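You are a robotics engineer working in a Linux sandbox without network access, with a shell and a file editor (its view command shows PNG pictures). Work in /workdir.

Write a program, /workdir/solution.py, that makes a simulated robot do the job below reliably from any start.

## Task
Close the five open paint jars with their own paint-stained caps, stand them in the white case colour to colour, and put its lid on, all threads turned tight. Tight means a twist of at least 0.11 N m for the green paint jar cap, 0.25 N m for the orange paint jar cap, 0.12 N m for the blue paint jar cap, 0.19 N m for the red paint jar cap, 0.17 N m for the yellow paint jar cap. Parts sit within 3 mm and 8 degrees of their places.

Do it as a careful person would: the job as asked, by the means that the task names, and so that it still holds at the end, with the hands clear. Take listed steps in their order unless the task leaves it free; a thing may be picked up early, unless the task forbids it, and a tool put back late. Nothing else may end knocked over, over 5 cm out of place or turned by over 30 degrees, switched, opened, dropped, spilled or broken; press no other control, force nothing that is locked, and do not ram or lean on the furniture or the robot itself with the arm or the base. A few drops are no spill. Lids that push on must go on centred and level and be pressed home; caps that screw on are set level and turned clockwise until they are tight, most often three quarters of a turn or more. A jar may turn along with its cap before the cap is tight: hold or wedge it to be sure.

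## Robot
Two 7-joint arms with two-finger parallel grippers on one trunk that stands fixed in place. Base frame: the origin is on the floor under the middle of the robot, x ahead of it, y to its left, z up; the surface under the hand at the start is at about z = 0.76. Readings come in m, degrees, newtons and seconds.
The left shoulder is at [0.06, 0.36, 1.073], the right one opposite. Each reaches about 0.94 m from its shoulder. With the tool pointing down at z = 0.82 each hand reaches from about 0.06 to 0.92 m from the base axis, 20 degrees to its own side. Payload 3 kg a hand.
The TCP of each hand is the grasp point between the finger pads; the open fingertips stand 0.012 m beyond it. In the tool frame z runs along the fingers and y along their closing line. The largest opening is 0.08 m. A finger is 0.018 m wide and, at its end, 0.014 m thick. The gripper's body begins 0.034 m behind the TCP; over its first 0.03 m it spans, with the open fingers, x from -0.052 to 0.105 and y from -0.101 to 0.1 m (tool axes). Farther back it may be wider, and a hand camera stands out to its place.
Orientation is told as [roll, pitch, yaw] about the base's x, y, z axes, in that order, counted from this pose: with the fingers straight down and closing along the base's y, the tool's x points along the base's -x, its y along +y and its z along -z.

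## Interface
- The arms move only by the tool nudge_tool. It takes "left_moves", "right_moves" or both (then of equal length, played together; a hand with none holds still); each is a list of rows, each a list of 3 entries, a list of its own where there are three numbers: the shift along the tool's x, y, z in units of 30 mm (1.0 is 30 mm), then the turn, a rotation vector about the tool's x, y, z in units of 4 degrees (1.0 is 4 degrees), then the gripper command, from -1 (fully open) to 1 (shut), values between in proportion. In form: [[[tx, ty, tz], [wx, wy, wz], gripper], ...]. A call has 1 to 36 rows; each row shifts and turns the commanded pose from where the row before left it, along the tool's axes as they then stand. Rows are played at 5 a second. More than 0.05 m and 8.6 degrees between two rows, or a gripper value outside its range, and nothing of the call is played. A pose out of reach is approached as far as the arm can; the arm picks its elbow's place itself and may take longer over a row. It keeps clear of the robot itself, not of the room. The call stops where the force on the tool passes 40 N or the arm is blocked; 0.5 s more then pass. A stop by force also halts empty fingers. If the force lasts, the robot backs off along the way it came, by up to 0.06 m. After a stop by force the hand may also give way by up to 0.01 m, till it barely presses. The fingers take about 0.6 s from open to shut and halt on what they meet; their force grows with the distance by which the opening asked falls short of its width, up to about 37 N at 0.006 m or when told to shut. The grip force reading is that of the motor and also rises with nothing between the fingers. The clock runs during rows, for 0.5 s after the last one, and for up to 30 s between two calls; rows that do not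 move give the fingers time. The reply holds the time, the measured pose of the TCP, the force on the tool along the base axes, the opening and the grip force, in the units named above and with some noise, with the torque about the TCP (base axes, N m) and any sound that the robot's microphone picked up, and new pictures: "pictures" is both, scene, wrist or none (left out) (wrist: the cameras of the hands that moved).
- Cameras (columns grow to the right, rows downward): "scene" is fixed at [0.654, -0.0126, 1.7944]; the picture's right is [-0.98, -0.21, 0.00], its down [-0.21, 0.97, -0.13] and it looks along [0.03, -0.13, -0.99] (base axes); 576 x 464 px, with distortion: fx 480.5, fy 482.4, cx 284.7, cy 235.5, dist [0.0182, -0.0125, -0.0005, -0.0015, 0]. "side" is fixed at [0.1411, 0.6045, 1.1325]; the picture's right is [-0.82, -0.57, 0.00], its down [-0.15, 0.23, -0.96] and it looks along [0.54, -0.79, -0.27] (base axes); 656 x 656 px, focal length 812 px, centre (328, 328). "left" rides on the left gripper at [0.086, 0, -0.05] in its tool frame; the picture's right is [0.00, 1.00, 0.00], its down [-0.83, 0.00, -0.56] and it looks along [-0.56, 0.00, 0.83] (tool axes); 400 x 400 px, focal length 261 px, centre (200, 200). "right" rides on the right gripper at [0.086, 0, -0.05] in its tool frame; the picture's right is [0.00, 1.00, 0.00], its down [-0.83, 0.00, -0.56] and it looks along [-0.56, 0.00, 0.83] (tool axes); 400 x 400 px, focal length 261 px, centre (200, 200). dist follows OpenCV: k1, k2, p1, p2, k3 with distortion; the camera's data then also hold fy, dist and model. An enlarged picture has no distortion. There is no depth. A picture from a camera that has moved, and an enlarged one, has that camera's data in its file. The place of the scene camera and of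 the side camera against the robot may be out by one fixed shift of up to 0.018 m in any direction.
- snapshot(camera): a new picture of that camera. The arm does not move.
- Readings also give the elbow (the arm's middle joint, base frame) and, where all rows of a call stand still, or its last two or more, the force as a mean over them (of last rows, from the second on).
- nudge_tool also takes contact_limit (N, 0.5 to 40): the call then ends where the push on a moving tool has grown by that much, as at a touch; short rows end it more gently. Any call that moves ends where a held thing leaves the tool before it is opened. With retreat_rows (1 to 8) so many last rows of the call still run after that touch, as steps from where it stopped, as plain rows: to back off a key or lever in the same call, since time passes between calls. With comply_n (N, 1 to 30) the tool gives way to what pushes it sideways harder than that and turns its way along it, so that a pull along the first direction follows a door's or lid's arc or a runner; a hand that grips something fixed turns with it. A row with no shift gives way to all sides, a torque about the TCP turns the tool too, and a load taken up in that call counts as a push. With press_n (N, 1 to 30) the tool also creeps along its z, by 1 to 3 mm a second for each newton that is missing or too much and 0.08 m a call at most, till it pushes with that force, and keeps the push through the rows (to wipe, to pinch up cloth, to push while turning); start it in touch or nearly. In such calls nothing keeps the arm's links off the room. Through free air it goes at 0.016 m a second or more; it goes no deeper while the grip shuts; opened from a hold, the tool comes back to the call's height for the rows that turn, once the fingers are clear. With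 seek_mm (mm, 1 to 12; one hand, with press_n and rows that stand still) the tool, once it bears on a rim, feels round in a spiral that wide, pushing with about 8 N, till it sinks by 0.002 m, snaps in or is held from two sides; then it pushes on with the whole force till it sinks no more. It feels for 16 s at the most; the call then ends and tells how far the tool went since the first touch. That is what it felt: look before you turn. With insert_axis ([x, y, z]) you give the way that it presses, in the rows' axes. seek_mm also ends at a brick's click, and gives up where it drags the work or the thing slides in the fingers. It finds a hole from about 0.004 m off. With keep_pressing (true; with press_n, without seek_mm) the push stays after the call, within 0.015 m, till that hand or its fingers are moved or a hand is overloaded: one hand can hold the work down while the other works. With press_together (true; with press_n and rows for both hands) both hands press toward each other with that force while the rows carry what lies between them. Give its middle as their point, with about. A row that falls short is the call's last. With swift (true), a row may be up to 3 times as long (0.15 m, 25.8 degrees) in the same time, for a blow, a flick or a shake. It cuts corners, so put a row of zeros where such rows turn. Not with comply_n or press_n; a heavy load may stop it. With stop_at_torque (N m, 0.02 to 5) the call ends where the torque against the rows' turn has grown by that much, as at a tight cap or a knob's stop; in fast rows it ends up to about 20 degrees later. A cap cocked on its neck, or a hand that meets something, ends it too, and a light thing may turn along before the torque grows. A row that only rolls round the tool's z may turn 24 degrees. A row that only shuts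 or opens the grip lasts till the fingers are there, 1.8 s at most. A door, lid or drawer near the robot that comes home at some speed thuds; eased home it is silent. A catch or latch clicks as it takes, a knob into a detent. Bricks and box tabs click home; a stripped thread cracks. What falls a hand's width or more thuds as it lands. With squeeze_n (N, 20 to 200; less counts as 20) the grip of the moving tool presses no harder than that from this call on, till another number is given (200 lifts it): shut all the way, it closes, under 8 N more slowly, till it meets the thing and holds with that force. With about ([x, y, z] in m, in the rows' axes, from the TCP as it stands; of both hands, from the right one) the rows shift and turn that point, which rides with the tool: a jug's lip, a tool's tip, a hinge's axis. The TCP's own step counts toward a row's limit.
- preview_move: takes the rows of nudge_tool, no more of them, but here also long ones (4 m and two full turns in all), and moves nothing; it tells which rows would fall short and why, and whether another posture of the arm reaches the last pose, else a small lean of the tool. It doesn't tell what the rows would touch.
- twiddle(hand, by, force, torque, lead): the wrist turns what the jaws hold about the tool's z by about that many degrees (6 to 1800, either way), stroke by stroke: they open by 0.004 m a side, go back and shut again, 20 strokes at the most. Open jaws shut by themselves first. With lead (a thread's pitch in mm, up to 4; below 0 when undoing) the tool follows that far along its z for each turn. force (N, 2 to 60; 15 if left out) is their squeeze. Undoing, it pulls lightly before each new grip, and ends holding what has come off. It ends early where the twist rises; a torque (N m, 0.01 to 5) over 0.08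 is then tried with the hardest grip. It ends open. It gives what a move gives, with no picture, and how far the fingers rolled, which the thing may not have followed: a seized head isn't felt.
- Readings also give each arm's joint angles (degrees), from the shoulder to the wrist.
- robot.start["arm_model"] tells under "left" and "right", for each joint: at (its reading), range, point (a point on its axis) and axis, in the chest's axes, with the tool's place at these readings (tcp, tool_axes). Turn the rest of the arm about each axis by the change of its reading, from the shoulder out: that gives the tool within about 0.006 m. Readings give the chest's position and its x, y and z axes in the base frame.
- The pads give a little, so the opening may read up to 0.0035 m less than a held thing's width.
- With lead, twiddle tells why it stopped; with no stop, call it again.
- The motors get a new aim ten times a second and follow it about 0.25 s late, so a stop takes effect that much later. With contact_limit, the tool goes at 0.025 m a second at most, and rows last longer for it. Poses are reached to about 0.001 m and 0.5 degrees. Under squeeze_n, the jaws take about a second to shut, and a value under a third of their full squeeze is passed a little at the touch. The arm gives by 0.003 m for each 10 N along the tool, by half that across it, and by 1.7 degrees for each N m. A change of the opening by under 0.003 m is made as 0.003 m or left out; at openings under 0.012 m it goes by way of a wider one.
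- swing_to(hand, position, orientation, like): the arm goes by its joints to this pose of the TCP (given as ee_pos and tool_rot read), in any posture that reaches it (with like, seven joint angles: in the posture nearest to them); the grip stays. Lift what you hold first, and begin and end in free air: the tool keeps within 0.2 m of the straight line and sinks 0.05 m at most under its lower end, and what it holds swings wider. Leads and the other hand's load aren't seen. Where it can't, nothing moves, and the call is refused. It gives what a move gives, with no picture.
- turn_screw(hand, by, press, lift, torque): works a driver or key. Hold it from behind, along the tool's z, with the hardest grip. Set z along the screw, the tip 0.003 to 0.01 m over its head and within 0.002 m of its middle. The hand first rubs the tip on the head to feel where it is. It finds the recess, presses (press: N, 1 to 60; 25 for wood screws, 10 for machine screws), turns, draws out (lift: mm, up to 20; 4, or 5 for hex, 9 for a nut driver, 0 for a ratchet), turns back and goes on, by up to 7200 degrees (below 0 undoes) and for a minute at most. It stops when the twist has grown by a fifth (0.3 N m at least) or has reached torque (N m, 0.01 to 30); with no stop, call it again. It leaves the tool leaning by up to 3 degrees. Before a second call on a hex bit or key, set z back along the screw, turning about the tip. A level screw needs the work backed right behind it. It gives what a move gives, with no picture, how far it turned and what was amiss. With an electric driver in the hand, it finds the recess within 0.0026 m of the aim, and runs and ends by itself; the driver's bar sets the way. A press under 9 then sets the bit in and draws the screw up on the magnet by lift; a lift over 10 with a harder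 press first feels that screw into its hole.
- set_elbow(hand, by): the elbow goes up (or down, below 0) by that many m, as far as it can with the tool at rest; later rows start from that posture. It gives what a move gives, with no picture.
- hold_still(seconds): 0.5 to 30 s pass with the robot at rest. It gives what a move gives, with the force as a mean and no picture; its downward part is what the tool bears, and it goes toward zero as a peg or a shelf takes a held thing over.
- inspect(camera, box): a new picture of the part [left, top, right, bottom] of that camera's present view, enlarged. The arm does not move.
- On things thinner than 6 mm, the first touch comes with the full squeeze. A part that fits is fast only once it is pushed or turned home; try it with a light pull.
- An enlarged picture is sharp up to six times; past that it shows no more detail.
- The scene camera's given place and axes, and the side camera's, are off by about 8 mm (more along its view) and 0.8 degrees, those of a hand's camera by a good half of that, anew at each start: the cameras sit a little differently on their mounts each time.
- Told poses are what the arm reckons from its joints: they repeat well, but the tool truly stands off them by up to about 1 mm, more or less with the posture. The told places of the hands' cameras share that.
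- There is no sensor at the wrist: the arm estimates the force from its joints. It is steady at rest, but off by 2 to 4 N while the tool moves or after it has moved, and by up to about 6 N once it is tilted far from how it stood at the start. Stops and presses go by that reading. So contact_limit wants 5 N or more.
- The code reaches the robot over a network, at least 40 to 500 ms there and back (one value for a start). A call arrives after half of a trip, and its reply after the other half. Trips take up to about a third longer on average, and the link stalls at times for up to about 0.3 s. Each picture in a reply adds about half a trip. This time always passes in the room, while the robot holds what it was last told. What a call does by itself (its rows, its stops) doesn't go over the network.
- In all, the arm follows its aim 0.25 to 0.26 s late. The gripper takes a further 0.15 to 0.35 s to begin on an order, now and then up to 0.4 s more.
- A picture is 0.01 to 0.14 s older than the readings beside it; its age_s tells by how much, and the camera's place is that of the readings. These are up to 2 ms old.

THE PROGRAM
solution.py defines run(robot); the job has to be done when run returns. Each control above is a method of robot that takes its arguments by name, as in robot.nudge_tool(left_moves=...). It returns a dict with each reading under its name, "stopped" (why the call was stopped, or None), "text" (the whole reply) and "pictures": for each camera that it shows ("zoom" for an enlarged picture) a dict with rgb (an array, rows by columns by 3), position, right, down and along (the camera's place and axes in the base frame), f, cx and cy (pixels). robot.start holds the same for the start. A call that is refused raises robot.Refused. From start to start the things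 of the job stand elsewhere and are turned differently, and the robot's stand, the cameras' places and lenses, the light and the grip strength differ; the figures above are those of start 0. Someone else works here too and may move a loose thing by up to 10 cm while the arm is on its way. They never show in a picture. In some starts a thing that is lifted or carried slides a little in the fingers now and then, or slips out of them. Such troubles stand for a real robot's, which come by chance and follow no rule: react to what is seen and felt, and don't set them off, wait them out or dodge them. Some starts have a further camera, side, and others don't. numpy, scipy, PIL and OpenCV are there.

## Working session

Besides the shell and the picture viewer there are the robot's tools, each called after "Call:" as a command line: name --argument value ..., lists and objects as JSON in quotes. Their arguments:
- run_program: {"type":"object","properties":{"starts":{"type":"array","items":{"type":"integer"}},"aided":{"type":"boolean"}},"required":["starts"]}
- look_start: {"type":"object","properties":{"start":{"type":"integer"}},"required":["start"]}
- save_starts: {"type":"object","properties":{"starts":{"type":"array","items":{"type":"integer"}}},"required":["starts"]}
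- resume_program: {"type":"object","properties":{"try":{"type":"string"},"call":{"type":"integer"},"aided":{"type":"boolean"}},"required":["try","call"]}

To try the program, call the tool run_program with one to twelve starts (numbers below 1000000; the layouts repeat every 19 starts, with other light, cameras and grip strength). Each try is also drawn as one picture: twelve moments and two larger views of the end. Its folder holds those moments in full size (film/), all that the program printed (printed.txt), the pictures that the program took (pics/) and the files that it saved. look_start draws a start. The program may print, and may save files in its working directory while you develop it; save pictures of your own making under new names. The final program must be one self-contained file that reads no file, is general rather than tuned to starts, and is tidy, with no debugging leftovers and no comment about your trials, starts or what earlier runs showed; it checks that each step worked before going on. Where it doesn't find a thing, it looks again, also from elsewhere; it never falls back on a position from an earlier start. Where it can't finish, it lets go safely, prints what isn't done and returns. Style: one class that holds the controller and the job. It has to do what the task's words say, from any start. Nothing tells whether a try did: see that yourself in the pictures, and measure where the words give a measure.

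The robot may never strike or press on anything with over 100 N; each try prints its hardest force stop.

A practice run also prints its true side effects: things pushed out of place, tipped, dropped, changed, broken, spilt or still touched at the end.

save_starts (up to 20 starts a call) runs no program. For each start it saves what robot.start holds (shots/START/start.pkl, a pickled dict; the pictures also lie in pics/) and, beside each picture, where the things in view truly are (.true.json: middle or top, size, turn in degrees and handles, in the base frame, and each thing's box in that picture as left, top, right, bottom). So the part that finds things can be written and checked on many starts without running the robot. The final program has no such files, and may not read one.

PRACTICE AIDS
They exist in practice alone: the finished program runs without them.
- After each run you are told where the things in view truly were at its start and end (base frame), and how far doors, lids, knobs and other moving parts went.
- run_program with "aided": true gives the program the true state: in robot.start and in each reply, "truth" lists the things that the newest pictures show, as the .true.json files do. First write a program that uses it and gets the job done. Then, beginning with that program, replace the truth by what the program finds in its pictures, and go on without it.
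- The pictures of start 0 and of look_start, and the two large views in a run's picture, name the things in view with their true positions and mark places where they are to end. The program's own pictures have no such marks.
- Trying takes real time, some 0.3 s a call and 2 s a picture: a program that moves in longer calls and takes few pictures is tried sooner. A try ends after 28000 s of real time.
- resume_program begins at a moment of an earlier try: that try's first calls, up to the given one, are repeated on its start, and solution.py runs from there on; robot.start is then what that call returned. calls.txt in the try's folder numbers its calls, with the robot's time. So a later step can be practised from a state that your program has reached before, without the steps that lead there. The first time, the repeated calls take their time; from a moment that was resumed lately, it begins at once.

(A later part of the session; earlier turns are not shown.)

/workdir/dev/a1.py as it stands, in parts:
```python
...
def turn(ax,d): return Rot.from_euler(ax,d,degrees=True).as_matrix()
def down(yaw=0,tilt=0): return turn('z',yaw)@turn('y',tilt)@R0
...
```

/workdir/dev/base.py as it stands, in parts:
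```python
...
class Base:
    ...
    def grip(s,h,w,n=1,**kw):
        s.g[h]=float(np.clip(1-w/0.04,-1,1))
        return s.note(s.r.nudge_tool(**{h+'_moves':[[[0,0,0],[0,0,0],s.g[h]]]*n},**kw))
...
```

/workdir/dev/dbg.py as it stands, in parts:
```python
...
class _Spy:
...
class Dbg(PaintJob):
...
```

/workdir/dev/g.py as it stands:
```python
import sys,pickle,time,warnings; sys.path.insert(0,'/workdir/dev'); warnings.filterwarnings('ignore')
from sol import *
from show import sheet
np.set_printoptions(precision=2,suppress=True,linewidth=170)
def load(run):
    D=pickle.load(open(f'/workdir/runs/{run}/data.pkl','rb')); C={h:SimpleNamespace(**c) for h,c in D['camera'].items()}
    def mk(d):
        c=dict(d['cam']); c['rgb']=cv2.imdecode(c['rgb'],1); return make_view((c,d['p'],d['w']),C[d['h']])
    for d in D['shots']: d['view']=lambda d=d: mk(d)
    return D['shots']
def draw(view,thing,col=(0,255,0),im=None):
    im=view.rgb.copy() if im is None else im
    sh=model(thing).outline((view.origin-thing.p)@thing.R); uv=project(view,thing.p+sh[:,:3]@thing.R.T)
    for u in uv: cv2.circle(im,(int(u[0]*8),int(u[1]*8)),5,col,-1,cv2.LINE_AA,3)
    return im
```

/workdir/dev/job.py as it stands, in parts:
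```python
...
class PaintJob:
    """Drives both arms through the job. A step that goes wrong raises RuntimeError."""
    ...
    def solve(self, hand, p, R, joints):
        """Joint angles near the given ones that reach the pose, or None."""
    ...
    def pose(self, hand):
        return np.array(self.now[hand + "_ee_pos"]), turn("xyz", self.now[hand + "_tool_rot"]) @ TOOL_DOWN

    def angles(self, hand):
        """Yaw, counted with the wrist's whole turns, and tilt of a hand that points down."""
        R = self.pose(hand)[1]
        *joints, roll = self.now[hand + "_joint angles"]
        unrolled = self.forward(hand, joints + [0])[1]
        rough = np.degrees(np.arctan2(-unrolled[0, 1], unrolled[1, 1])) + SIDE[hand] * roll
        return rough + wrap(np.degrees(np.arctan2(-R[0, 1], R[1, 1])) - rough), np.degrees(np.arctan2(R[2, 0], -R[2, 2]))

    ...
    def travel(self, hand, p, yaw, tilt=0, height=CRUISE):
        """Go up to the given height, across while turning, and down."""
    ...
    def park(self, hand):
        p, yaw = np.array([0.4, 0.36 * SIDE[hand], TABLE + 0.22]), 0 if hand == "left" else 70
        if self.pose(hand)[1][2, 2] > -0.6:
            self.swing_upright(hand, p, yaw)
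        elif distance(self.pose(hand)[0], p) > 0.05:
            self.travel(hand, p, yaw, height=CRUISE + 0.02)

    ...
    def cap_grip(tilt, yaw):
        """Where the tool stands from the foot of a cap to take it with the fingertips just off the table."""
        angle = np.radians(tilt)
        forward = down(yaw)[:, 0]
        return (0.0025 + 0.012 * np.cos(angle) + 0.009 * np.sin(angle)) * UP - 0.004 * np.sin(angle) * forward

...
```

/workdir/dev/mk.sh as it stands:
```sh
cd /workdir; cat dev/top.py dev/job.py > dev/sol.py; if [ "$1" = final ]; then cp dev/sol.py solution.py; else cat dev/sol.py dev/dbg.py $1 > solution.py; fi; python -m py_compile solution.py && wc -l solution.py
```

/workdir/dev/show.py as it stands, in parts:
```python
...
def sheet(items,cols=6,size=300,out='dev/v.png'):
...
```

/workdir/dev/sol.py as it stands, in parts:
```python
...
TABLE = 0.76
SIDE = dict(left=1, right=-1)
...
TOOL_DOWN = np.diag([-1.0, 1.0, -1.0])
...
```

```bash
cd /workdir; for s in 4 3 9; do echo == $s; cut -c1-200 runs/014_start$s/log.txt | head -90; done; cat dev/show.py; cat dev/u1.py
```

```text
== 4
  12.3   fit calibrate moved [-0.2  0.2  0.2] turn [-0.  0.  0.] sup 0.93
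  30.2   fit calibrate moved [-0.3 -0.2 -0.4] turn [ 0. -0. -0.] sup 0.91
  64.7   fit calibrate moved [-0.2  0.2  0.2] turn [-0.  0.  0.] sup 0.93
  90.6   fit calibrate moved [-0.3 -0.2 -0.4] turn [ 0.  0. -0.] sup 0.91
 119.7   fit calibrate moved [-0.2  0.2  0.2] turn [-0.  0.  0.] sup 0.92
 146.4   fit calibrate moved [-0.3 -0.2 -0.4] turn [ 0. -0. -0.] sup 0.91
 146.4 survey cpu 69
 146.4   found red open jar [ 0.6631 -0.0842] 0 0.52 [0.64 0.9  0.67]
 146.4   found red cap, mouth up [ 0.8568 -0.3518] 0 0.55 [0.26 0.96 0.86]
 146.4   found green cap, mouth up [ 0.8863 -0.3328] 0 0.53 [103.07   0.93   0.54]
 146.4   found  case [ 0.5503 -0.156 ] 85 0.82 None
 146.4   found  lid [0.5689 0.1105] 68 0.71 None
 146.4 STUDY call 126
 178.4 plan ('red', 100, 40) cpu 1
 178.4 TURN_OVER call 136 red cap, mouth up [ 0.8568 -0.3518] 100 40
 184.9   match [('cap, mouth up', [0.86, -0.352], 0.8, np.float64(0.0))]
 184.9   measure red cap, mouth up [ 0.8597 -0.352 ] [ 3.  -0.2  0. ]
 188.1   feel take<turn_over<close_j right short 10.4 [ 0.8595 -0.3493  0.7879] True
 188.1 MISHAP 141 the fingers met something beside the red cap, mouth up ['<lambda>', 'close_jar', 'w', 'turn_over', 'take']
 188.1 CLEAR_HANDS call 141
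 192.7 CLEAR_HANDS call 142
 192.7 SEARCH call 142 red open jar [ 0.6631 -0.0842] ['open jar', 'closed jar']
 197.3   match [('closed jar', [0.556, -0.116], 0.56, None), ('closed jar', [0.66, -0.148], 0.46, None)]
 197.3   match [('closed jar', [0.66, -0.149], 0.47, None)]
 204.3 SCREW_ON call 151 red closed jar [ 0.6599 -0.149 ] None 0
 211.3 MISHAP 155 the red closed jar is not where it was ['<lambda>', 'close_jar', 'w', 'screw_on', 'take', 'hover', 'measure', 'measure']
 211.3 CLEAR_HANDS call 155
 217.4 CLEAR_HANDS call 157
 217.4 SEARCH call 157 red closed jar [ 0.6599 -0.149 ] ['open jar', 'closed jar']
 222.4   match [('closed jar', [0.553, -0.156], 0.62, None), ('closed jar', [0.553, -0.156], 0.62, None), ('closed jar', [0.554, -0.122], 0.53, None)]
 222.4   match [('closed jar', [0.553, -0.156], 0.63, None), ('closed jar', [0.553, -0.156], 0.63, None), ('closed jar', [0.556, -0.12], 0.53, None)]
 222.4   match [('closed jar', [0.66, -0.153], 0.46, None)]
 222.4   match [('closed jar', [0.66, -0.153], 0.47, None)]
 229.3 SCREW_ON call 167 red closed jar [ 0.6596 -0.1527] None 0
 235.4   match [('closed jar', [0.667, -0.153], 0.47, None)]
 235.4   measure red closed jar [ 0.6669 -0.1529] [ 7.3 -0.2  0. ]
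 236.6 MISHAP 172 the red closed jar is not where it was ['<lambda>', 'close_jar', 'w', 'screw_on', 'take', 'hover', 'measure', 'measure']
 236.6 CLEAR_HANDS call 172
 242.7 CLEAR_HANDS call 174
 242.7 SEARCH call 174 red closed jar [ 0.6669 -0.1529] ['open jar', 'closed jar']
 246.8   match [('closed jar', [0.553, -0.156], 0.59, None), ('closed jar', [0.553, -0.156], 0.59, None), ('closed jar', [0.66, -0.153], 0.49, None)]
 246.8   match [('closed jar', [0.553, -0.156], 0.56, None), ('closed jar', [0.556, -0.12], 0.5, None), ('closed jar', [0.66, -0.153], 0.47, None)]
 246.8   match [('closed jar', [0.663, -0.153], 0.49, None)]
 246.8   match [('closed jar', [0.663, -0.153], 0.46, None)]
 253.8 SCREW_ON call 183 red closed jar [ 0.6598 -0.1529] None 0
 260.1 MISHAP 186 the red closed jar is not where it was ['<lambda>', 'close_jar', 'w', 'screw_on', 'take', 'hover', 'measure', 'measure']
 260.1 CLEAR_HANDS call 186
 265.3 CLEAR_HANDS call 187
 265.3 SEARCH call 187 red closed jar [ 0.6598 -0.1529] ['open jar', 'closed jar']
 269.5   match [('closed jar', [0.552, -0.156], 0.61, None), ('closed jar', [0.552, -0.156], 0.61, None), ('closed jar', [0.549, -0.192], 0.53, None)]
 269.5   match [('closed jar', [0.552, -0.156], 0.64, None), ('closed jar', [0.552, -0.156], 0.64, None), ('closed jar', [0.555, -0.119], 0.54, None)]
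 269.5   match [('closed jar', [0.659, -0.152], 0.47, None)]
 275.5 READ_WELLS call 195
 279.5   fit read_wells moved [ 1.5 -0.5  0. ] turn [0.  0.  0.1] sup 0.81
 279.5 CLEAR_HANDS call 198
== 3
   9.0   fit calibrate moved [-0.1 -0.3 -0.8] turn [ 0.  -0.  -0.7] sup 0.90
  26.8   fit calibrate moved [ 0.  -0.1  0.1] turn [-0. -0.  0.] sup 0.93
  55.0   fit calibrate moved [-0.1 -0.2 -0.9] turn [ 0.   0.  -0.5] sup 0.88
  76.1   fit calibrate moved [ 0.1 -0.1  0.1] turn [-0. -0.  0.] sup 0.94
 100.5   fit calibrate moved [-0.1  0.   0.2] turn [ 0.   0.  -0.5] sup 0.88
 125.7   fit calibrate moved [ 0.  -0.1  0.2] turn [-0. -0.  0.] sup 0.94
 125.7 survey cpu 66
 125.7   found green open jar [0.561  0.1499] 0 0.53 [119.11   0.48   0.38]
 125.7   found blue open jar [ 0.5704 -0.0729] 0 0.50 [244.25   0.34   0.19]
 125.7   found blue cap, mouth up [ 0.8364 -0.203 ] 0 0.59 [240.06   0.75   0.19]
 125.7   found yellow cap, mouth up [ 0.762 -0.185] 0 0.51 [39.59  1.    1.3 ]
 125.7   found red cap, mouth up [ 0.7623 -0.2534] 0 0.51 [0.71 0.98 0.87]
 125.7   found orange cap, mouth up [ 0.5749 -0.1247] 0 0.50 [5.62 0.67 0.95]
 125.7   found  case [ 0.4727 -0.0325] 97 0.80 None
 125.7   found  lid [0.4563 0.2056] 119 0.67 None
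 125.7 STUDY call 124
 174.1 plan ('blue', 50, 0) cpu 2
 174.1 TURN_OVER call 143 blue cap, mouth up [ 0.8364 -0.203 ] 50 0
 182.3   match [('cap, mouth up', [0.833, -0.206], 0.7, np.float64(0.0)), ('cap, mouth up', [0.833, -0.206], 0.7, np.float64(0.0))]
 182.3   measure blue cap, mouth up [ 0.8331 -0.2056] [-3.3 -2.6  0. ]
 185.4   feel take<turn_over<close_j right short 1.1 [ 0.8335 -0.2062  0.7753] False
 187.1   clasp right 0.033 0.0311 16.9
 191.9 REFUSED swing_to swing<turn_over<close_jar<close_jars<_run_code<_run_module_as_main it found no way there; nothing moved
 191.9 REFUSED swing_to swing<turn_over<close_jar<close_jars<_run_code<_run_module_as_main it found no way there; nothing moved
 191.9 REFUSED swing_to swing<turn_over<close_jar<close_jars<_run_code<_run_module_as_main it found no way there; nothing moved
 191.9 REFUSED swing_to swing<turn_over<close_jar<close_jars<_run_code<_run_module_as_main it found no way there; nothing moved
 191.9 MISHAP 156 the right arm finds no way to its next posture ['<lambda>', 'close_jar', 'w', 'turn_over', 'swing']
 191.9 CLEAR_HANDS call 156
 196.3   feel lower<set_down<clear_h right short 7.4 [ 0.3695 -0.0147  0.7749] True
 202.7 CLEAR_HANDS call 162
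 202.7 SEARCH call 162 blue open jar [ 0.5704 -0.0729] ['open jar', 'closed jar']
 209.2   match [('closed jar', [0.48, -0.071], 0.58, None)]
 209.2   match [('closed jar', [0.48, -0.07], 0.59, None), ('closed jar', [0.474, -0.035], 0.55, None), ('closed jar', [0.469, -0.001], 0.48, None)]
 214.6   match [('closed jar', [0.478, -0.072], 0.51, None), ('closed jar', [0.48, -0.071], 0.49, None), ('closed jar', [0.567, -0.12], 0.47, None)]
 214.6   match [('open jar', [0.569, -0.072], 0.5, np.float64(0.02))]
 214.6   match [('closed jar', [0.478, -0.072], 0.5, None)]
 214.6   match [('closed jar', [0.567, -0.12], 0.46, None)]
 219.7 SEARCH call 178 blue cap, mouth up [ 0.37  -0.015] ['cap, mouth up', 'cap']
 223.4   match [('cap, mouth up', [0.373, -0.014], 0.56, np.float64(0.0))]
 223.4   match [('cap', [0.372, -0.014], 0.58, None), ('cap', [0.372, -0.014], 0.58, None)]
 223.4   match [('cap, mouth up', [0.373, -0.014], 0.57, np.float64(0.0)), ('cap, mouth up', [0.373, -0.014], 0.57, np.float64(0.0))]
 223.4   match [('cap', [0.372, -0.014], 0.6, None), ('cap', [0.372, -0.014], 0.59, None)]
 223.4   match [('cap, mouth up', [0.373, -0.014], 0.54, np.float64(0.0))]
 223.4   match [('cap', [0.475, 0.004], 0.54, None), ('cap', [0.373, -0.014], 0.52, None), ('cap', [0.484, -0.072], 0.51, None)]
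 223.4   match [('cap, mouth up', [0.373, -0.014], 0.54, np.float64(0.0))]
 223.4   match [('cap', [0.372, -0.014], 0.53, None), ('cap', [0.479, -0.031], 0.53, None)]
 227.7 STUDY call 186
 282.4 plan ('blue', 90, 0) cpu 3
 282.4 SCREW_ON call 215 blue open jar [ 0.5685 -0.0718] blue cap [ 0.3725 -0.0138] 90
 290.2   match [('cap', [0.369, -0.013], 0.71, None), ('cap', [0.369, -0.013], 0.71, None)]
 290.2   measure blue cap [ 0.3693 -0.0132] [-3.1  0.6  0. ]
 293.2   feel take<screw_on<close_ja right short 0.6 [ 0.3697 -0.0132  0.7739] False
 294.9   clasp right 0.033 0.0311 28.6
 299.4   match [('open jar', [0.567, -0.074], 0.73, np.float64(0.01))]
 299.4   measure blue open jar [ 0.5671 -0.074 ] [-1.4 -2.2  0. ]
 299.4   fit measure_aloft moved [-1.7 -0.4  2.2] turn [ 0.8 -1.8  0. ] sup 0.84
 302.4   feel lower<screw_on<close_j right short 11.4 [ 0.5686 -0.0737  0.812 ] True
 304.4   feel lower<screw_on<close_j right short 11.4 [ 0.569  -0.0735  0.812 ] True
 305.1 MISHAP 230 the blue cap did not go onto its jar ['<lambda>', 'close_jar', 'w', 'screw_on']
 305.1 CLEAR_HANDS call 230
 311.8   feel lower<set_down<clear_h right short 7.5 [ 0.3689 -0.0131  0.774 ] True
 317.3 CLEAR_HANDS call 235
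 317.3 SEARCH call 235 blue open jar [ 0.5671 -0.074 ] ['open jar', 'closed jar']
 321.3   match [('closed jar', [0.48, -0.071], 0.58, None)]
 321.3   match [('closed jar', [0.48, -0.069], 0.61, None), ('closed jar', [0.475, -0.034], 0.54, None), ('closed jar', [0.469, 0.001], 0.48, None)]
 326.8   match [('closed jar', [0.479, -0.072], 0.52, None)]
 326.8   match [('closed jar', [0.478, -0.072], 0.5, None)]
 332.3   match [('closed jar', [0.478, -0.108], 0.48, None)]
 332.3   match [('closed jar', [0.473, -0.071], 0.5, None), ('closed jar', [0.47, -0.037], 0.48, None), ('closed jar', [0.478, -0.108], 0.46, None)]
 332.3   match [('closed jar', [0.478, -0.109], 0.46, None)]
 332.3   match [('closed jar', [0.478, -0.109], 0.47, None), ('closed jar', [0.47, -0.037], 0.47, None), ('closed jar', [0.473, -0.072], 0.47, None)]
 364.2 plan ('blue', 90, 0) cpu 0
 364.2 SCREW_ON call 296 blue open jar [ 0.5671 -0.074 ] blue cap [ 0.3693 -0.0132] 90
 372.2   match [('cap', [0.369, -0.013], 0.71, None), ('cap', [0.369, -0.013], 0.71, None)]
 372.2   measure blue cap [ 0.3689 -0.013 ] [-0.4  0.2  0. ]
 375.1   feel take<screw_on<close_ja right short 0.6 [ 0.3688 -0.0129  0.7729] False
 376.3   clasp right 0.033 0.0311 27.8
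 381.0   match [('open jar', [0.569, -0.073], 0.73, np.float64(0.01))]
 381.0   measure blue open jar [ 0.5687 -0.0734] [1.5 0.6 0. ]
 381.0   fit measure_aloft moved [-6.  -0.1  5.6] turn [-1.4  1.   0. ] sup 0.83
 381.0 MISHAP 306 the blue cap has slid in the fingers ['<lambda>', 'close_jar', 'w', 'screw_on', 'check_load']
 381.0 CLEAR_HANDS call 306
 388.6   feel lower<set_down<clear_h right short 6.5 [ 0.3691 -0.0131  0.773 ] True
 395.1 CLEAR_HANDS call 313
 395.1 SEARCH call 313 blue open jar [ 0.5687 -0.0734] ['open jar', 'closed jar']
 401.7   match [('closed jar', [0.48, -0.07], 0.6, None)]
 401.7   match [('closed jar', [0.481, -0.071], 0.6, None), ('closed jar', [0.474, -0.034], 0.53, None), ('closed jar', [0.469, 0.001], 0.5, None)]
 407.2   match [('closed jar', [0.478, -0.072], 0.5, None), ('closed jar', [0.568, -0.12], 0.47, None), ('closed jar', [0.568, -0.12], 0.47, None)]
 407.2   match [('closed jar', [0.478, -0.072], 0.48, None)]
 412.6   match [('closed jar', [0.479, -0.11], 0.48, None)]
== 9
  15.1   fit calibrate moved [0.2 0.1 0.5] turn [-0.   0.   0.5] sup 0.93
  40.3   fit calibrate moved [ 0.3 -0.6  0. ] turn [ 0.   0.  -0.6] sup 0.89
  84.3   fit calibrate moved [0.2 0.1 0.5] turn [-0.   0.   0.5] sup 0.93
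 120.7   fit calibrate moved [ 0.3 -0.6  0. ] turn [ 0.   0.  -0.6] sup 0.89
 154.2   fit calibrate moved [0.2 0.1 0.5] turn [-0.  -0.   0.5] sup 0.94
 195.1   fit calibrate moved [ 0.3 -0.6  0. ] turn [ 0.   0.  -0.6] sup 0.89
 195.1 survey cpu 67
 195.1   found green open jar [0.6659 0.0001] 0 0.60 [107.64   0.58   0.49]
 195.1   found orange open jar [ 0.6658 -0.2718] 0 0.56 [9.22 0.78 0.81]
 195.1   found blue open jar [ 0.6677 -0.2026] 0 0.53 [250.5    0.18   0.31]
 195.1   found red cap, mouth up [ 0.859  -0.4008] 0 0.59 [0.23 0.96 0.86]
 195.1   found blue cap, mouth up [ 0.9246 -0.3516] 0 0.56 [237.72   0.75   0.2 ]
 195.1   found green cap, mouth up [ 0.8889 -0.3817] 0 0.52 [103.02   0.92   0.5 ]
 195.1   found orange cap, mouth up [ 0.885  -0.3525] 0 0.52 [12.8   0.99  0.77]
 195.1   found yellow cap, mouth up [ 0.8586 -0.3344] 0 0.51 [38.87  1.    1.12]
 195.1   found  case [ 0.5736 -0.2096] 69 0.86 None
 195.1   found  lid [0.5555 0.0113] 90 0.72 None
 195.1 STUDY call 124
 229.4 plan ('orange', 150, 35) cpu 1
 229.4 TURN_OVER call 136 orange cap, mouth up [ 0.885  -0.3525] 150 35
 236.9   match [('cap, mouth up', [0.883, -0.353], 0.7, np.float64(0.03))]
 236.9   measure orange cap, mouth up [ 0.8835 -0.3533] [-1.5 -0.8  0. ]
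 242.5   feel take<turn_over<close_j right short 5.9 [ 0.8828 -0.3516  0.7832] True
 242.5 MISHAP 142 the fingers met something beside the orange cap, mouth up ['<lambda>', 'close_jar', 'w', 'turn_over', 'take']
 242.5 CLEAR_HANDS call 142
 247.2 CLEAR_HANDS call 143
 247.2 SEARCH call 143 orange open jar [ 0.6658 -0.2718] ['open jar', 'closed jar']
 252.1   match [('open jar', [0.666, -0.271], 0.5, np.float64(0.02))]
 252.1   match [('closed jar', [0.564, -0.249], 0.5, None)]
 252.1   match [('closed jar', [0.562, -0.247], 0.55, None), ('closed jar', [0.588, -0.178], 0.49, None), ('closed jar', [0.575, -0.215], 0.46, None)]
 252.1   match [('closed jar', [0.663, -0.209], 0.49, None)]
 261.9 SEARCH call 152 orange cap, mouth up [ 0.8835 -0.3533] ['cap, mouth up', 'cap']
 267.3   match [('cap, mouth up', [0.859, -0.401], 0.53, np.float64(0.16))]
 267.3   match [('cap', [0.859, -0.401], 0.6, None), ('cap', [0.889, -0.382], 0.58, None), ('cap', [0.859, -0.335], 0.56, None)]
 267.3   match [('cap', [0.889, -0.382], 0.63, None), ('cap', [0.859, -0.335], 0.59, None), ('cap', [0.859, -0.334], 0.59, None)]
 267.3   match [('cap, mouth up', [0.859, -0.401], 0.57, np.float64(0.15))]
 267.3   match [('cap', [0.859, -0.401], 0.66, None), ('cap', [0.889, -0.382], 0.56, None), ('cap', [0.86, -0.334], 0.52, None)]
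 267.3   match [('cap', [0.885, -0.351], 0.53, None), ('cap', [0.859, -0.334], 0.52, None)]
 276.6 plan ('green', 120, 30) cpu 0
 276.6 TURN_OVER call 162 green cap, mouth up [ 0.8889 -0.3817] 120 30
 283.7   match [('cap, mouth up', [0.889, -0.383], 0.76, np.float64(0.01))]
 283.7   measure green cap, mouth up [ 0.8885 -0.383 ] [-0.4 -1.3  0. ]
 288.1   feel take<turn_over<close_j right short 9.7 [ 0.8878 -0.3815  0.7871] True
 288.1 MISHAP 167 the fingers met something beside the green cap, mouth up ['<lambda>', 'close_jar', 'w', 'turn_over', 'take']
 288.1 CLEAR_HANDS call 167
 294.2 CLEAR_HANDS call 169
 294.2 SEARCH call 169 green open jar [0.6659 0.0001] ['open jar', 'closed jar']
 309.7   match [('closed jar', [0.6, -0.135], 0.49, None), ('closed jar', [0.603, -0.137], 0.48, None), ('closed jar', [0.664, -0.136], 0.47, None)]
 309.7   match [('open jar', [0.665, -0.0], 0.52, np.float64(0.01))]
 319.0 SEARCH call 186 green cap, mouth up [ 0.8885 -0.383 ] ['cap, mouth up', 'cap']
 323.3   match [('cap, mouth up', [0.89, -0.382], 0.53, np.float64(0.02))]
 323.3   match [('cap', [0.86, -0.401], 0.61, None), ('cap', [0.89, -0.382], 0.55, None)]
 323.3   match [('cap, mouth up', [0.89, -0.382], 0.55, np.float64(0.02))]
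 323.3   match [('cap', [0.86, -0.401], 0.67, None), ('cap', [0.89, -0.382], 0.58, None), ('cap', [0.86, -0.335], 0.56, None)]
 323.3   match [('cap', [0.859, -0.401], 0.65, None), ('cap', [0.89, -0.382], 0.52, None)]
 323.3   match [('cap, mouth up', [0.889, -0.383], 0.5, np.float64(0.02))]
 323.3   match [('cap', [0.89, -0.382], 0.55, None), ('cap', [0.859, -0.334], 0.54, None), ('cap', [0.885, -0.351], 0.51, None)]
 332.5 plan ('blue', 150, 35) cpu 0
 332.5 TURN_OVER call 195 blue cap, mouth up [ 0.9246 -0.3516] 150 35
 339.1   match [('cap, mouth up', [0.926, -0.352], 0.83, np.float64(0.0)), ('cap, mouth up', [0.926, -0.352], 0.83, np.float64(0.01))]
 339.1   measure blue cap, mouth up [ 0.9257 -0.352 ] [ 1.  -0.4  0. ]
 344.5   feel take<turn_over<close_j right short 0.8 [ 0.9237 -0.3514  0.7781] False
 346.1   clasp right 0.033 0.032 17.5
 363.0   fit measure_aloft moved [ 1.2 -2.6  0.8] turn [ 0.   0.  -1.4] sup 0.78
 366.8   feel turn_over<close_jar<cl left short 1.2 [ 0.4018 -0.0254  0.9166] False
 368.5   clasp left 0.033 0.0313 18.3
 383.7   feel lower<set_down<turn_ov left short 5.9 [ 0.3998 -0.03    0.7729] True
 391.9 SCREW_ON call 222 blue open jar [ 0.6677 -0.2026] blue cap [ 0.4  -0.03] 150
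 396.8   match [('cap', [0.397, -0.029], 0.78, None)]
 396.8   measure blue cap [ 0.3965 -0.0294] [-3.5  0.6  0. ]
 401.0   feel take<screw_on<close_ja right short 0.9 [ 0.3961 -0.0289  0.7741] False
 402.6   clasp right 0.033 0.031 24.0
 407.2   match [('open jar', [0.666, -0.207], 0.77, np.float64(0.01))]
 407.2   measure blue open jar [ 0.6663 -0.2073] [-1.4 -4.6  0. ]
 407.2   fit measure_aloft moved [ 1.4  0.1 -0.4] turn [-0.6  0.9  0. ] sup 0.85
 412.4   feel lower<screw_on<close_j right short 7.0 [ 0.6653 -0.2073  0.805 ] True
 418.0 TIGHTEN call 235 blue closed jar [ 0.6675 -0.2092]
 426.7   fit measure_aloft moved [ 1.   0.1 -0.1] turn [-0.1  0.9 -0. ] sup 0.83
 438.3   feel tighten<close_jar<clos left short 0.6 [ 0.3998 -0.0291  0.8837] False
 440.3   clasp left 0.03 0.0292 24.0
 442.2   twist yawR 115 left 0.10 [-2.4, -3.1, -1.0]
 444.2   twist yawR 90 left 0.20 [-1.3, -1.9, -1.8]
 446.2   twist yawR 65 left -0.00 [0.9, -1.7, -1.6]
 448.2   twist yawR 41 left -0.90 [-0.3, -0.1, -1.5]
 451.5   twist yawR 140 left -0.10 [-0.3, -0.9, 0.0]
 453.0   clasp right 0.033 0.0313 24.4
 455.0   twist yawR 116 left -0.80 [-1.1, -3.3, 0.3]
 471.2   feel lower<set_down<tighten right short 6.7 [ 0.6668 -0.2082  0.8024] True
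 474.1 MISHAP 259 the caps that are left are out of reach ['close_jars', 'plan_cap', 'plan_cap']
 474.1 CLEAR_HANDS call 259
import pickle,sys,cv2,numpy as np
def load(run):
    D=pickle.load(open(f'runs/{run}/data.pkl','rb'))
    for d in D: d['cam']['rgb']=cv2.imdecode(d['cam']['rgb'],1)
    return D
def sheet(items,cols=6,size=300,out='dev/v.png'):
    ims=[]
    for im,label in items:
        k=size/max(im.shape[:2]); im=cv2.resize(im[:,:,::-1],None,fx=k,fy=k,interpolation=cv2.INTER_AREA); c=np.zeros((size,size,3),np.uint8); c[:im.shape[0],:im.shape[1]]=im[:size,:size]
        for i,t in enumerate(str(label).split('\n')): cv2.putText(c,t,(3,14+15*i),0,0.45,(0,0,0),3); cv2.putText(c,t,(3,14+15*i),0,0.45,(0,255,255),1)
        ims.append(c)
    while len(ims)%cols: ims.append(ims[0]*0)
    cv2.imwrite(out,np.vstack([np.hstack(ims[i:i+cols]) for i in range(0,len(ims),cols)]))
from g import *
import sol
_te=sol.thin_edges
for blur,gr in((1.4,1),(0.8,1),(0.8,1.5)):
  res={}
  for run in('014_start4','014_start3','014_start9'):
    D=[d for d in load(run) if 'survey' in d['tag']]; T=D[-1]['T']
    for d in D[:60]:
        v=d['view']()
        if v.f<400: continue
        v.cache['thin']=_te(v.rgb,blur)*v.valid[...,None]; pix=(v.origin[2]-TABLE)/v.f
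        for kind,cols,suf in(('open jar',[None],' paint jar'),('cap, mouth up',['red','blue'],' paint jar cap')):
            hits={}
            for c in cols:
                th=make_thing(kind,c); sh=model(th)
                for p,R in candidates(v,sh,8):
                    p,R,s=fit([v],sh.outline,p,R,[0.002,0.002,0,0,0,0],gr*pix); x=altered(th,p=p); pt=paint_seen(v,x); mm=min(mismatch(pt,k) for k in HUE)
                    k=min(HUE,key=lambda k:distance(T[k+suf]['centre'],p))
                    if distance(T[k+suf]['centre'],p)<0.009: hits[k]=max(hits.get(k,0),s)
                    elif mm<1:
                        nm=min(T,key=lambda n:distance(T[n]['centre'],p) if 'jar' in n else 9); near=distance(T[nm]['centre'],p)<0.025; cs=gap(p,make_thing('lid',p=at(T['paint case']['centre'],TABLE),R=turn('z',T['paint case']['yaw'])))<0.003
                        if not cs: res.setdefault(kind+(' false on '+('cap' if 'cap' in nm else 'jar') if near else ' false'),[]).append(s)
            for k in HUE:
                P=at(T[k+suf]['centre'],TABLE)+arc(0.02,sh.height)[:,:3]
                if sample(v.valid,project(v,P)[None]).min()>0.5: res.setdefault(kind+' true',[]).append(hits.get(k,0))
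  print(blur,gr)
  for k in sorted(res): print('  ',k,len(res[k]),np.percentile(res[k],[0,10,50,90,100]))
```

```bash
cd /workdir/dev; cat > u2.py <<'E'
from g import *
D=load('014_start9')
it=[]
for i,d in enumerate(D):
    if 'survey' not in d['tag'] and 'search' not in d['tag']:
        it.append((d['view']().rgb,f"{i} {d['t']:.0f} {d['tag'][:30]}"))
it=[(D[i]['view']().rgb,i) for i in (20,21,22,23,24)]+it
print(len(it)); sheet(it[:20],5,380,'v.png')
for k,v in D[0]['T'].items(): print(k,np.round(v['centre'],4))
E
python u2.py
```

```text
22
paint case [ 0.57 -0.21  0.77]
red paint jar [ 0.67 -0.14  0.78]
orange paint jar [ 0.67 -0.27  0.78]
yellow paint jar [ 0.67 -0.07  0.78]
green paint jar [0.67 0.   0.78]
blue paint jar [ 0.67 -0.21  0.78]
paint case lid [0.55 0.01 0.78]
red paint jar cap [ 0.86 -0.4   0.77]
orange paint jar cap [ 0.88 -0.35  0.77]
yellow paint jar cap [ 0.86 -0.34  0.77]
green paint jar cap [ 0.89 -0.38  0.77]
blue paint jar cap [ 0.92 -0.35  0.77]
```

View /workdir/dev/v.png

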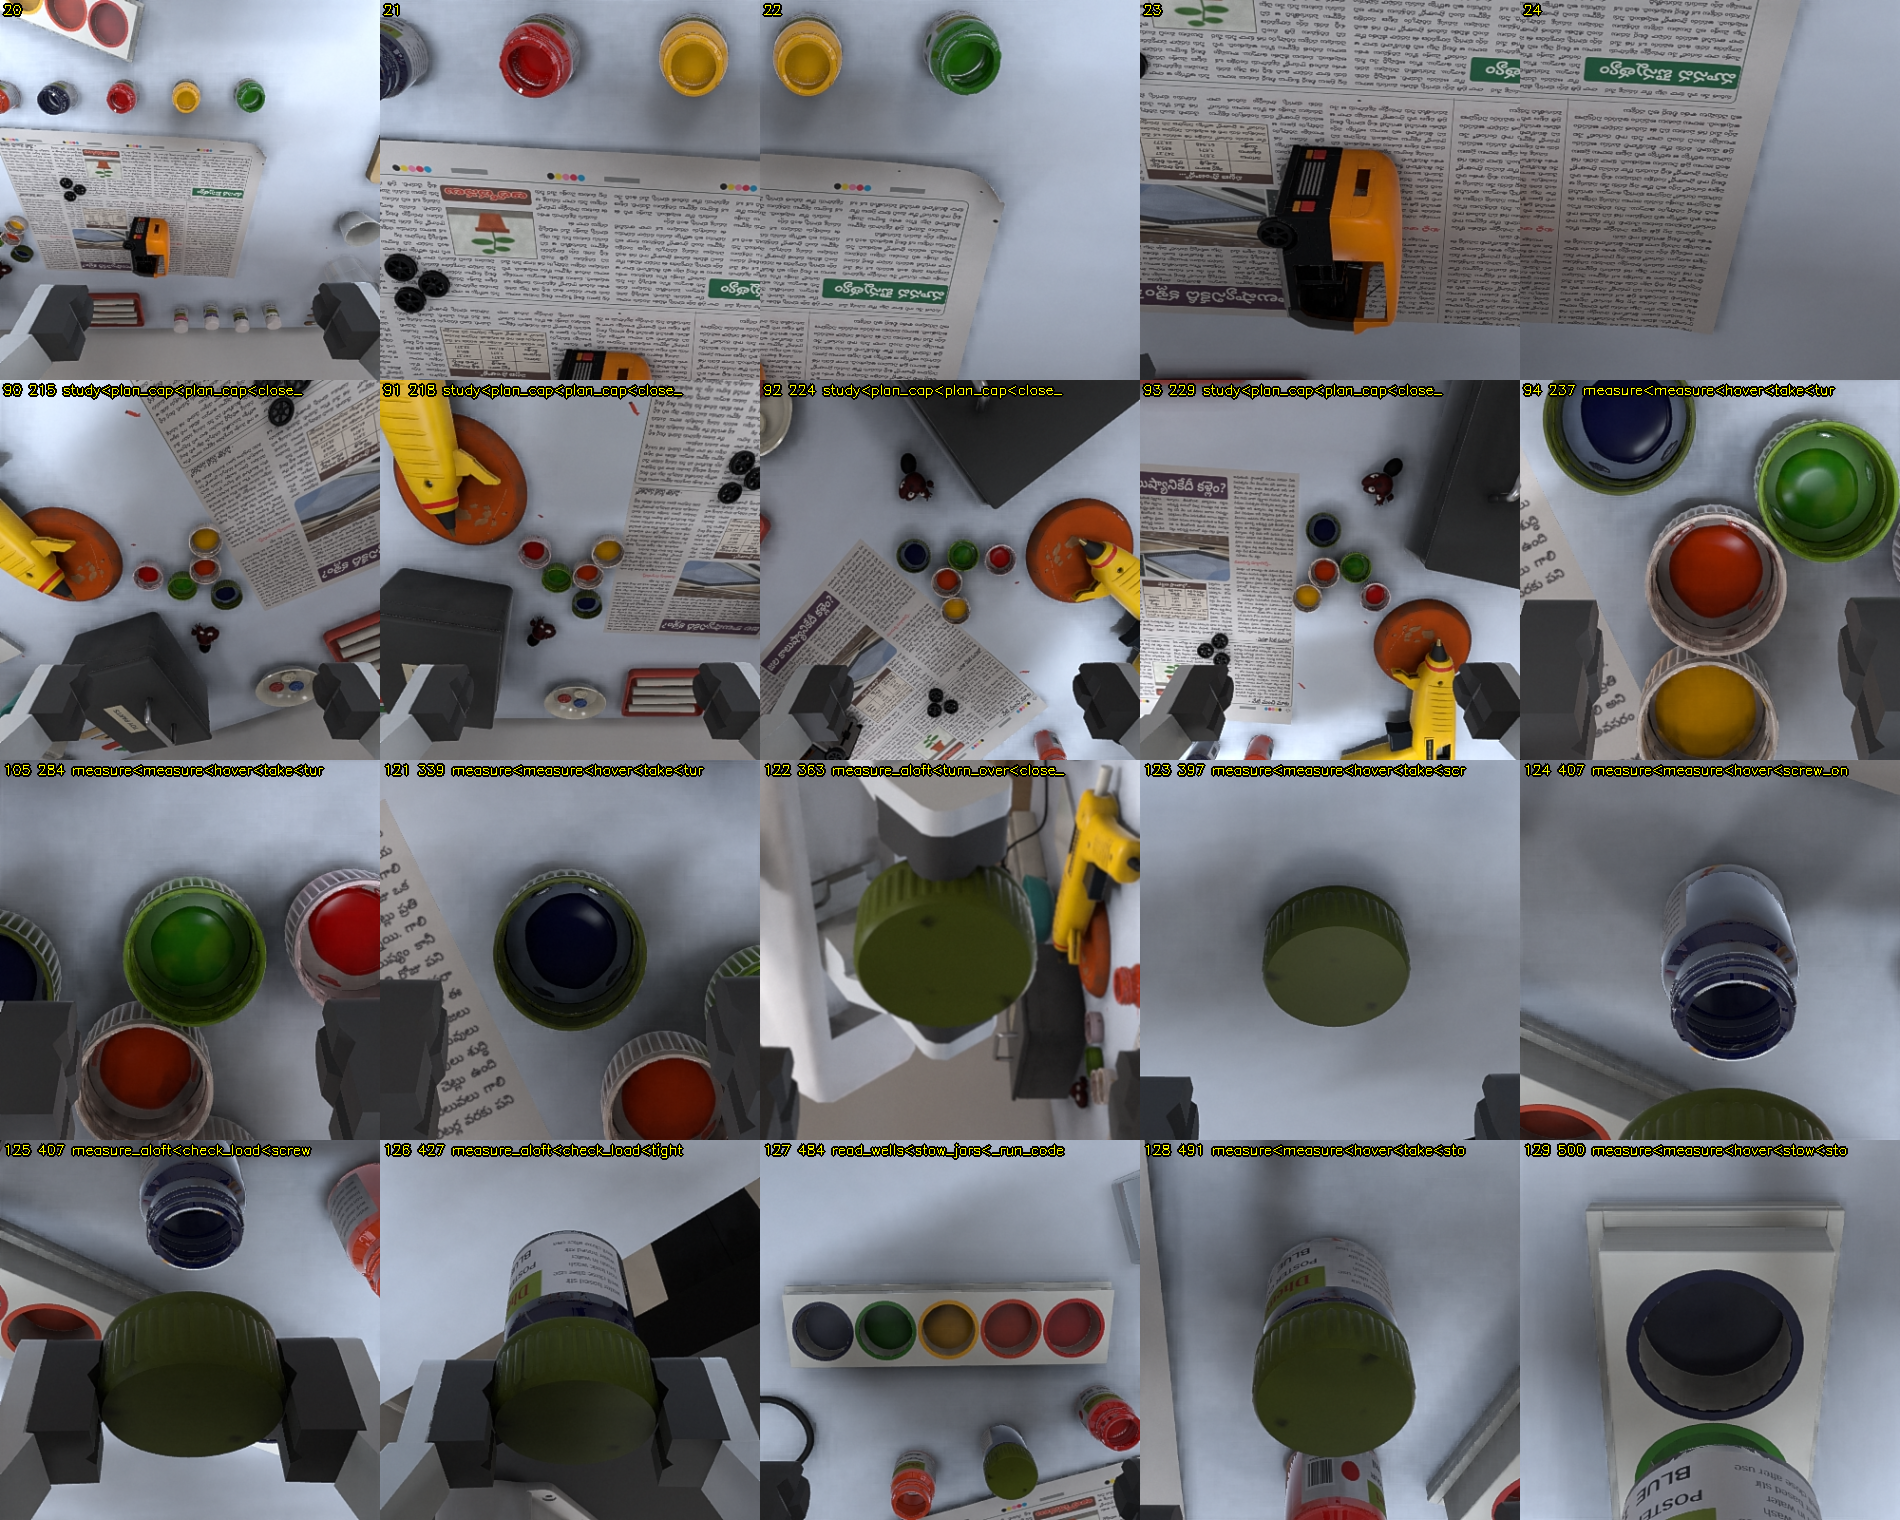

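```bash
cd /workdir/dev; cat > u3.py <<'E'
from g import *
S=pickle.load(open('/workdir/shots/3/start.pkl','rb'))
j=PaintJob(SimpleNamespace(start=S))
print(np.array(j.arms['right']['range']).tolist())
for x in (0.37,0.40,0.43,0.46):
  for tilt in (0,10,20,35,40):
    off=j.cap_grip(tilt,90); top=-off@down(90,tilt); R=turn('x',90)@down(90,tilt); p=np.array([x,-0.024,0.945])-R@top
    q=j.solve('right',p,R,np.array([20,5,10,158,112,60,-160.])); print(x,tilt,None if q is None else q.round())
E
python u2.py >/dev/null; python u3.py; grep -n "swing" a1.py | head -20; grep -n "def swing" -A16 a1.py
```

```text
[[-164.0, 164.0], [-99.0, 99.0], [-164.0, 164.0], [6.0, 174.0], [-164.0, 164.0], [-33.0, 179.0], [-209.0, 119.0]]
0.37 0 [  15.    7.    7.  156.  111.   83. -165.]
0.37 10 [  17.    1.    8.  157.  110.   71. -159.]
0.37 20 [  20.   -4.   10.  157.  107.   60. -152.]
0.37 35 [  23.   -9.   13.  155.   99.   43. -139.]
0.37 40 [  24.   -9.   14.  155.   94.   39. -133.]
0.4 0 [  14.   10.    6.  152.  109.   83. -163.]
0.4 10 [  16.    4.    7.  153.  107.   71. -158.]
0.4 20 [  18.   -0.    9.  152.  104.   60. -151.]
0.4 35 [  22.   -5.   12.  151.   96.   44. -138.]
0.4 40 [  23.   -6.   13.  151.   91.   40. -132.]
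0.43 0 [  13.   13.    5.  147.  107.   83. -161.]
0.43 10 [  15.    8.    6.  148.  105.   71. -156.]
0.43 20 [  17.    3.    7.  148.  102.   60. -150.]
0.43 35 [  21.   -1.   10.  147.   92.   45. -137.]
0.43 40 [  22.   -2.   11.  146.   87.   40. -131.]
0.46 0 [  13.   16.    5.  142.  105.   83. -159.]
0.46 10 [  15.   11.    5.  143.  103.   71. -154.]
0.46 20 [  17.    7.    7.  143.   99.   61. -148.]
0.46 35 [  20.    3.    9.  142.   89.   46. -136.]
0.46 40 [  21.    2.   10.  142.   84.   41. -130.]
83:    def swing(s,h,p,R,seed):
85:        o=s.note(s.r.swing_to(hand=h,position=list(map(float,p)),orientation=Rot.from_matrix(R@R0).as_euler('xyz',degrees=True).tolist(),like=q.tolist()))
87:    def upright(s,h,p,yaw=0): s.swing(h,np.array(p),down(yaw),s.posture(h,np.array(p),yaw))
154:        s.swing('right',H-Rh@v+0.03*UP,Rh,[20,5,10,158,112,60,-160]); s.move('right',H-Rh@v,Rh); v=s.held('right',cap,'up_station')
156:        s.jaws('left',d+0.014); s.swing('left',H+[0,0.08,0.05],Rl,[8,17,25,152,121,78,-83]); s.move('left',H+[0,0.04,0],Rl); s.look('left','offered',H,0.04)
186:        s.jaws('left',0.05); s.swing('left',H+[0,0.12,0.07],Rl,[9,24,24,150,120,78,-178]); s.move('left',H+[0,0.05,0],Rl); s.look('left','jar_side',H+0.01*UP,0.05)
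83:    def swing(s,h,p,R,seed):
84-        q=s.ik(h,p,R,seed)
85-        o=s.note(s.r.swing_to(hand=h,position=list(map(float,p)),orientation=Rot.from_matrix(R@R0).as_euler('xyz',degrees=True).tolist(),like=q.tolist()))
86-        if o['stopped']: raise RuntimeError(o['stopped'])
87-    def upright(s,h,p,yaw=0): s.swing(h,np.array(p),down(yaw),s.posture(h,np.array(p),yaw))
88-    def jaws(s,h,w,**kw):
89-        s.g[h]=float(np.clip(1-w/0.04,-1,1)); s.note(s.r.nudge_tool(**{h+'_moves':[[[0,0,0],[0,0,0],s.g[h]]]},**kw)); return s.now[h+'_gripper_width']
90-    def look(s,h,tag,P=None,half=0.03):
91-        p,R=s.pose(h) if h!='scene' else (None,None)
92-        if P is None: c=s.note(s.r.snapshot(camera=h))['pictures'][h]
93-        else:
94-            d=turn('xyz',[-34.2,0,90]).T@(R.T@(P-p)-CAM); u=200+260.9*d[:2]/d[2]; k=min(199,max(34,260.9*half/d[2])); u=np.clip(u,k,400-k)
95-            c=s.note(s.r.inspect(camera=h,box=np.r_[u-k,u+k].tolist()))['pictures']['zoom']
96-        c=dict(c); c['rgb']=cv2.imencode('.png',c['rgb'])[1]
97-        s.data.append(dict(tag=tag,col=s.tag,h=h,cam=c,p=p,R=R,w=s.now.get(h+'_gripper_width'),T={k:v for k,v in s.T.items() if 'paint' in k},seen=s.seen,t=s.now['time']))
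98-    def P(s,n): return np.array(s.T[n]['centre'])
99-    def held(s,h,n,tag,half=0.035):
```

```bash
cd /workdir; cat > dev/x1.py <<'E'

def run(robot):
    j = _job[0] = Dbg(_Spy(robot)); j.park('left')
    out = []
    for x, y in ((0.34, -0.02), (0.37, -0.015), (0.40, -0.03), (0.40, 0.06), (0.40, -0.12), (0.45, -0.03)):
        line = f'{x} {y}: '
        for tilt in (0, 10, 25, 40):
            station = np.array([x, y, TABLE]); top = -j.cap_grip(tilt, 90) @ down(90, tilt)
            R = turn('x', 90) @ down(90, tilt); p = station + [0, 0.006, 0.185] - R @ top
            res = ''
            for start, yaw in (([0.05, -0.12, 0.17], 90), ([0.08, -0.06, 0.19], 130)):
                try:
                    if j.pose('right')[1][2, 2] > -0.6: j.park('right')
                    j.travel('right', station + start, yaw, min(tilt, 20))
                    q = j.solve('right', p, R, np.array([20, 5, 10, 158, 112, 60, -160.]))
                    j.now = robot.swing_to(hand='right', position=p.tolist(), like=q.tolist(), orientation=Rotation.from_matrix(R @ TOOL_DOWN).as_euler('xyz', degrees=True).tolist())
                    res += 'Y'
                except robot.Refused as e: res += 'n'
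                except RuntimeError as e: res += 'E'
            line += f' t{tilt} {res}'
        print(line)
E
sh dev/mk.sh dev/x1.py
```

```text
1251 solution.py
```

Call:
run_program --starts '[3]' --aided true

```text
start 3: the program ran to its end; ended at 431 s after 148 calls; force stops 0; side effects: none; picture: runs/015_start3/film.png
truly, at the start (base frame, m): paint case middle [0.47, -0.033, 0.769], turned -83.0 degrees; red paint jar middle [0.565, 0.014, 0.779], turned -90.0 degrees; orange paint jar middle [0.565, -0.122, 0.779], turned -90.0 degrees; yellow paint jar middle [0.565, 0.082, 0.779], turned -90.0 degrees; green paint jar middle [0.565, 0.15, 0.779], turned -90.0 degrees; blue paint jar middle [0.567, -0.074, 0.779], turned -84.0 degrees; paint case lid middle [0.46, 0.206, 0.782], turned -61.0 degrees; red paint jar cap middle [0.758, -0.252, 0.766], turned -90.0 degrees; orange paint jar cap middle [0.784, -0.202, 0.766], turned -90.0 degrees; yellow paint jar cap middle [0.758, -0.185, 0.766], turned -90.0 degrees; green paint jar cap middle [0.788, -0.233, 0.766], turned -90.0 degrees; blue paint jar cap middle [0.833, -0.206, 0.766], turned -84.0 degrees; glue gun trigger middle [0.601, -0.282, 0.78], slid to -0.0 (shut 0.0, open 0.014); glue gun middle [0.616, -0.266, 0.782], turned 7.0 degrees; glue gun stand middle [0.68, -0.285, 0.79], turned to 0.0 degrees (shut 0.0, open 80.0); clay saucer middle [0.701, -0.306, 0.767], turned -90.0 degrees
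truly, at the end (base frame, m): paint case middle [0.47, -0.033, 0.769], turned -83.0 degrees; red paint jar middle [0.565, 0.014, 0.779], turned -90.0 degrees; orange paint jar middle [0.565, -0.122, 0.779], turned -90.0 degrees; yellow paint jar middle [0.565, 0.082, 0.779], turned -90.0 degrees; green paint jar middle [0.565, 0.15, 0.779], turned -90.0 degrees; blue paint jar middle [0.567, -0.074, 0.779], turned -84.0 degrees; paint case lid middle [0.46, 0.206, 0.782], turned -61.0 degrees; red paint jar cap middle [0.758, -0.252, 0.766], turned -90.0 degrees; orange paint jar cap middle [0.784, -0.202, 0.766], turned -90.0 degrees; yellow paint jar cap middle [0.758, -0.185, 0.766], turned -90.0 degrees; green paint jar cap middle [0.788, -0.233, 0.766], turned -90.0 degrees; blue paint jar cap middle [0.833, -0.206, 0.766], turned -84.0 degrees; sponge middle [0.51, 0.39, 0.776]; toy wheel middle [0.684, -0.088, 0.763], turned -90.0 degrees; toy wheel middle [0.696, -0.072, 0.763], turned -65.0 degrees; sanding block middle [0.515, 0.57, 0.775], turned -96.0 degrees
truly, parts that move: glue gun trigger slides from 0 (shut) to 14 (open) mm: -0 at the start, -0 to -0 on the way, -0 at the end; glue gun stand turns from 0 (shut) to 80 (open) degrees: 0 at the start, 0 to 0 on the way, 0 at the end; rear axle turns from 0 (shut) to 360 (open) degrees: 0 at the start, 0 to 0 on the way, 0 at the end
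<frozen runpy>:88: UserWarning: Gimbal lock detected. Setting third angle to zero since it is not possible to uniquely determine all angles.
0.34 -0.02:  t0 YY t10 YY t25 YY t40 YY
0.37 -0.015:  t0 YY t10 YY t25 YY t40 YY
0.4 -0.03:  t0 YY t10 YY t25 YY t40 YY
0.4 0.06:  t0 YY t10 YY t25 YY t40 YY
0.4 -0.12:  t0 YY t10 YY t25 YY t40 YY
0.45 -0.03:  t0 YY t10 YY t25 YY t40 YY
```

```bash
cd /workdir; sed -n 143,160p runs/014_start3/calls.txt | cut -c1-330; cat > dev/x2.py <<'E'

def run(robot):
    j = _job[0] = Dbg(_Spy(robot)); j.grip['right'] = 1.0
    for h in SIDE: print(h, j.now[h + '_joint angles'], j.pose(h)[0], j.angles(h), j.now[h + '_elbow'])
E
sh dev/mk.sh dev/x2.py
```

```text
143 174.1 s snapshot
144 176.8 s nudge_tool
145 181.5 s nudge_tool
146 182.3 s nudge_tool
147 182.4 s inspect
148 183.4 s nudge_tool
149 185.4 s nudge_tool
150 187.1 s nudge_tool
151 191.2 s nudge_tool
152 191.9 s nudge_tool
153 194.4 s nudge_tool
154 196.3 s nudge_tool
155 197.6 s nudge_tool
156 198.5 s nudge_tool
157 202.0 s nudge_tool
158 202.7 s nudge_tool
159 204.1 s nudge_tool
160 207.7 s nudge_tool
1234 solution.py
```

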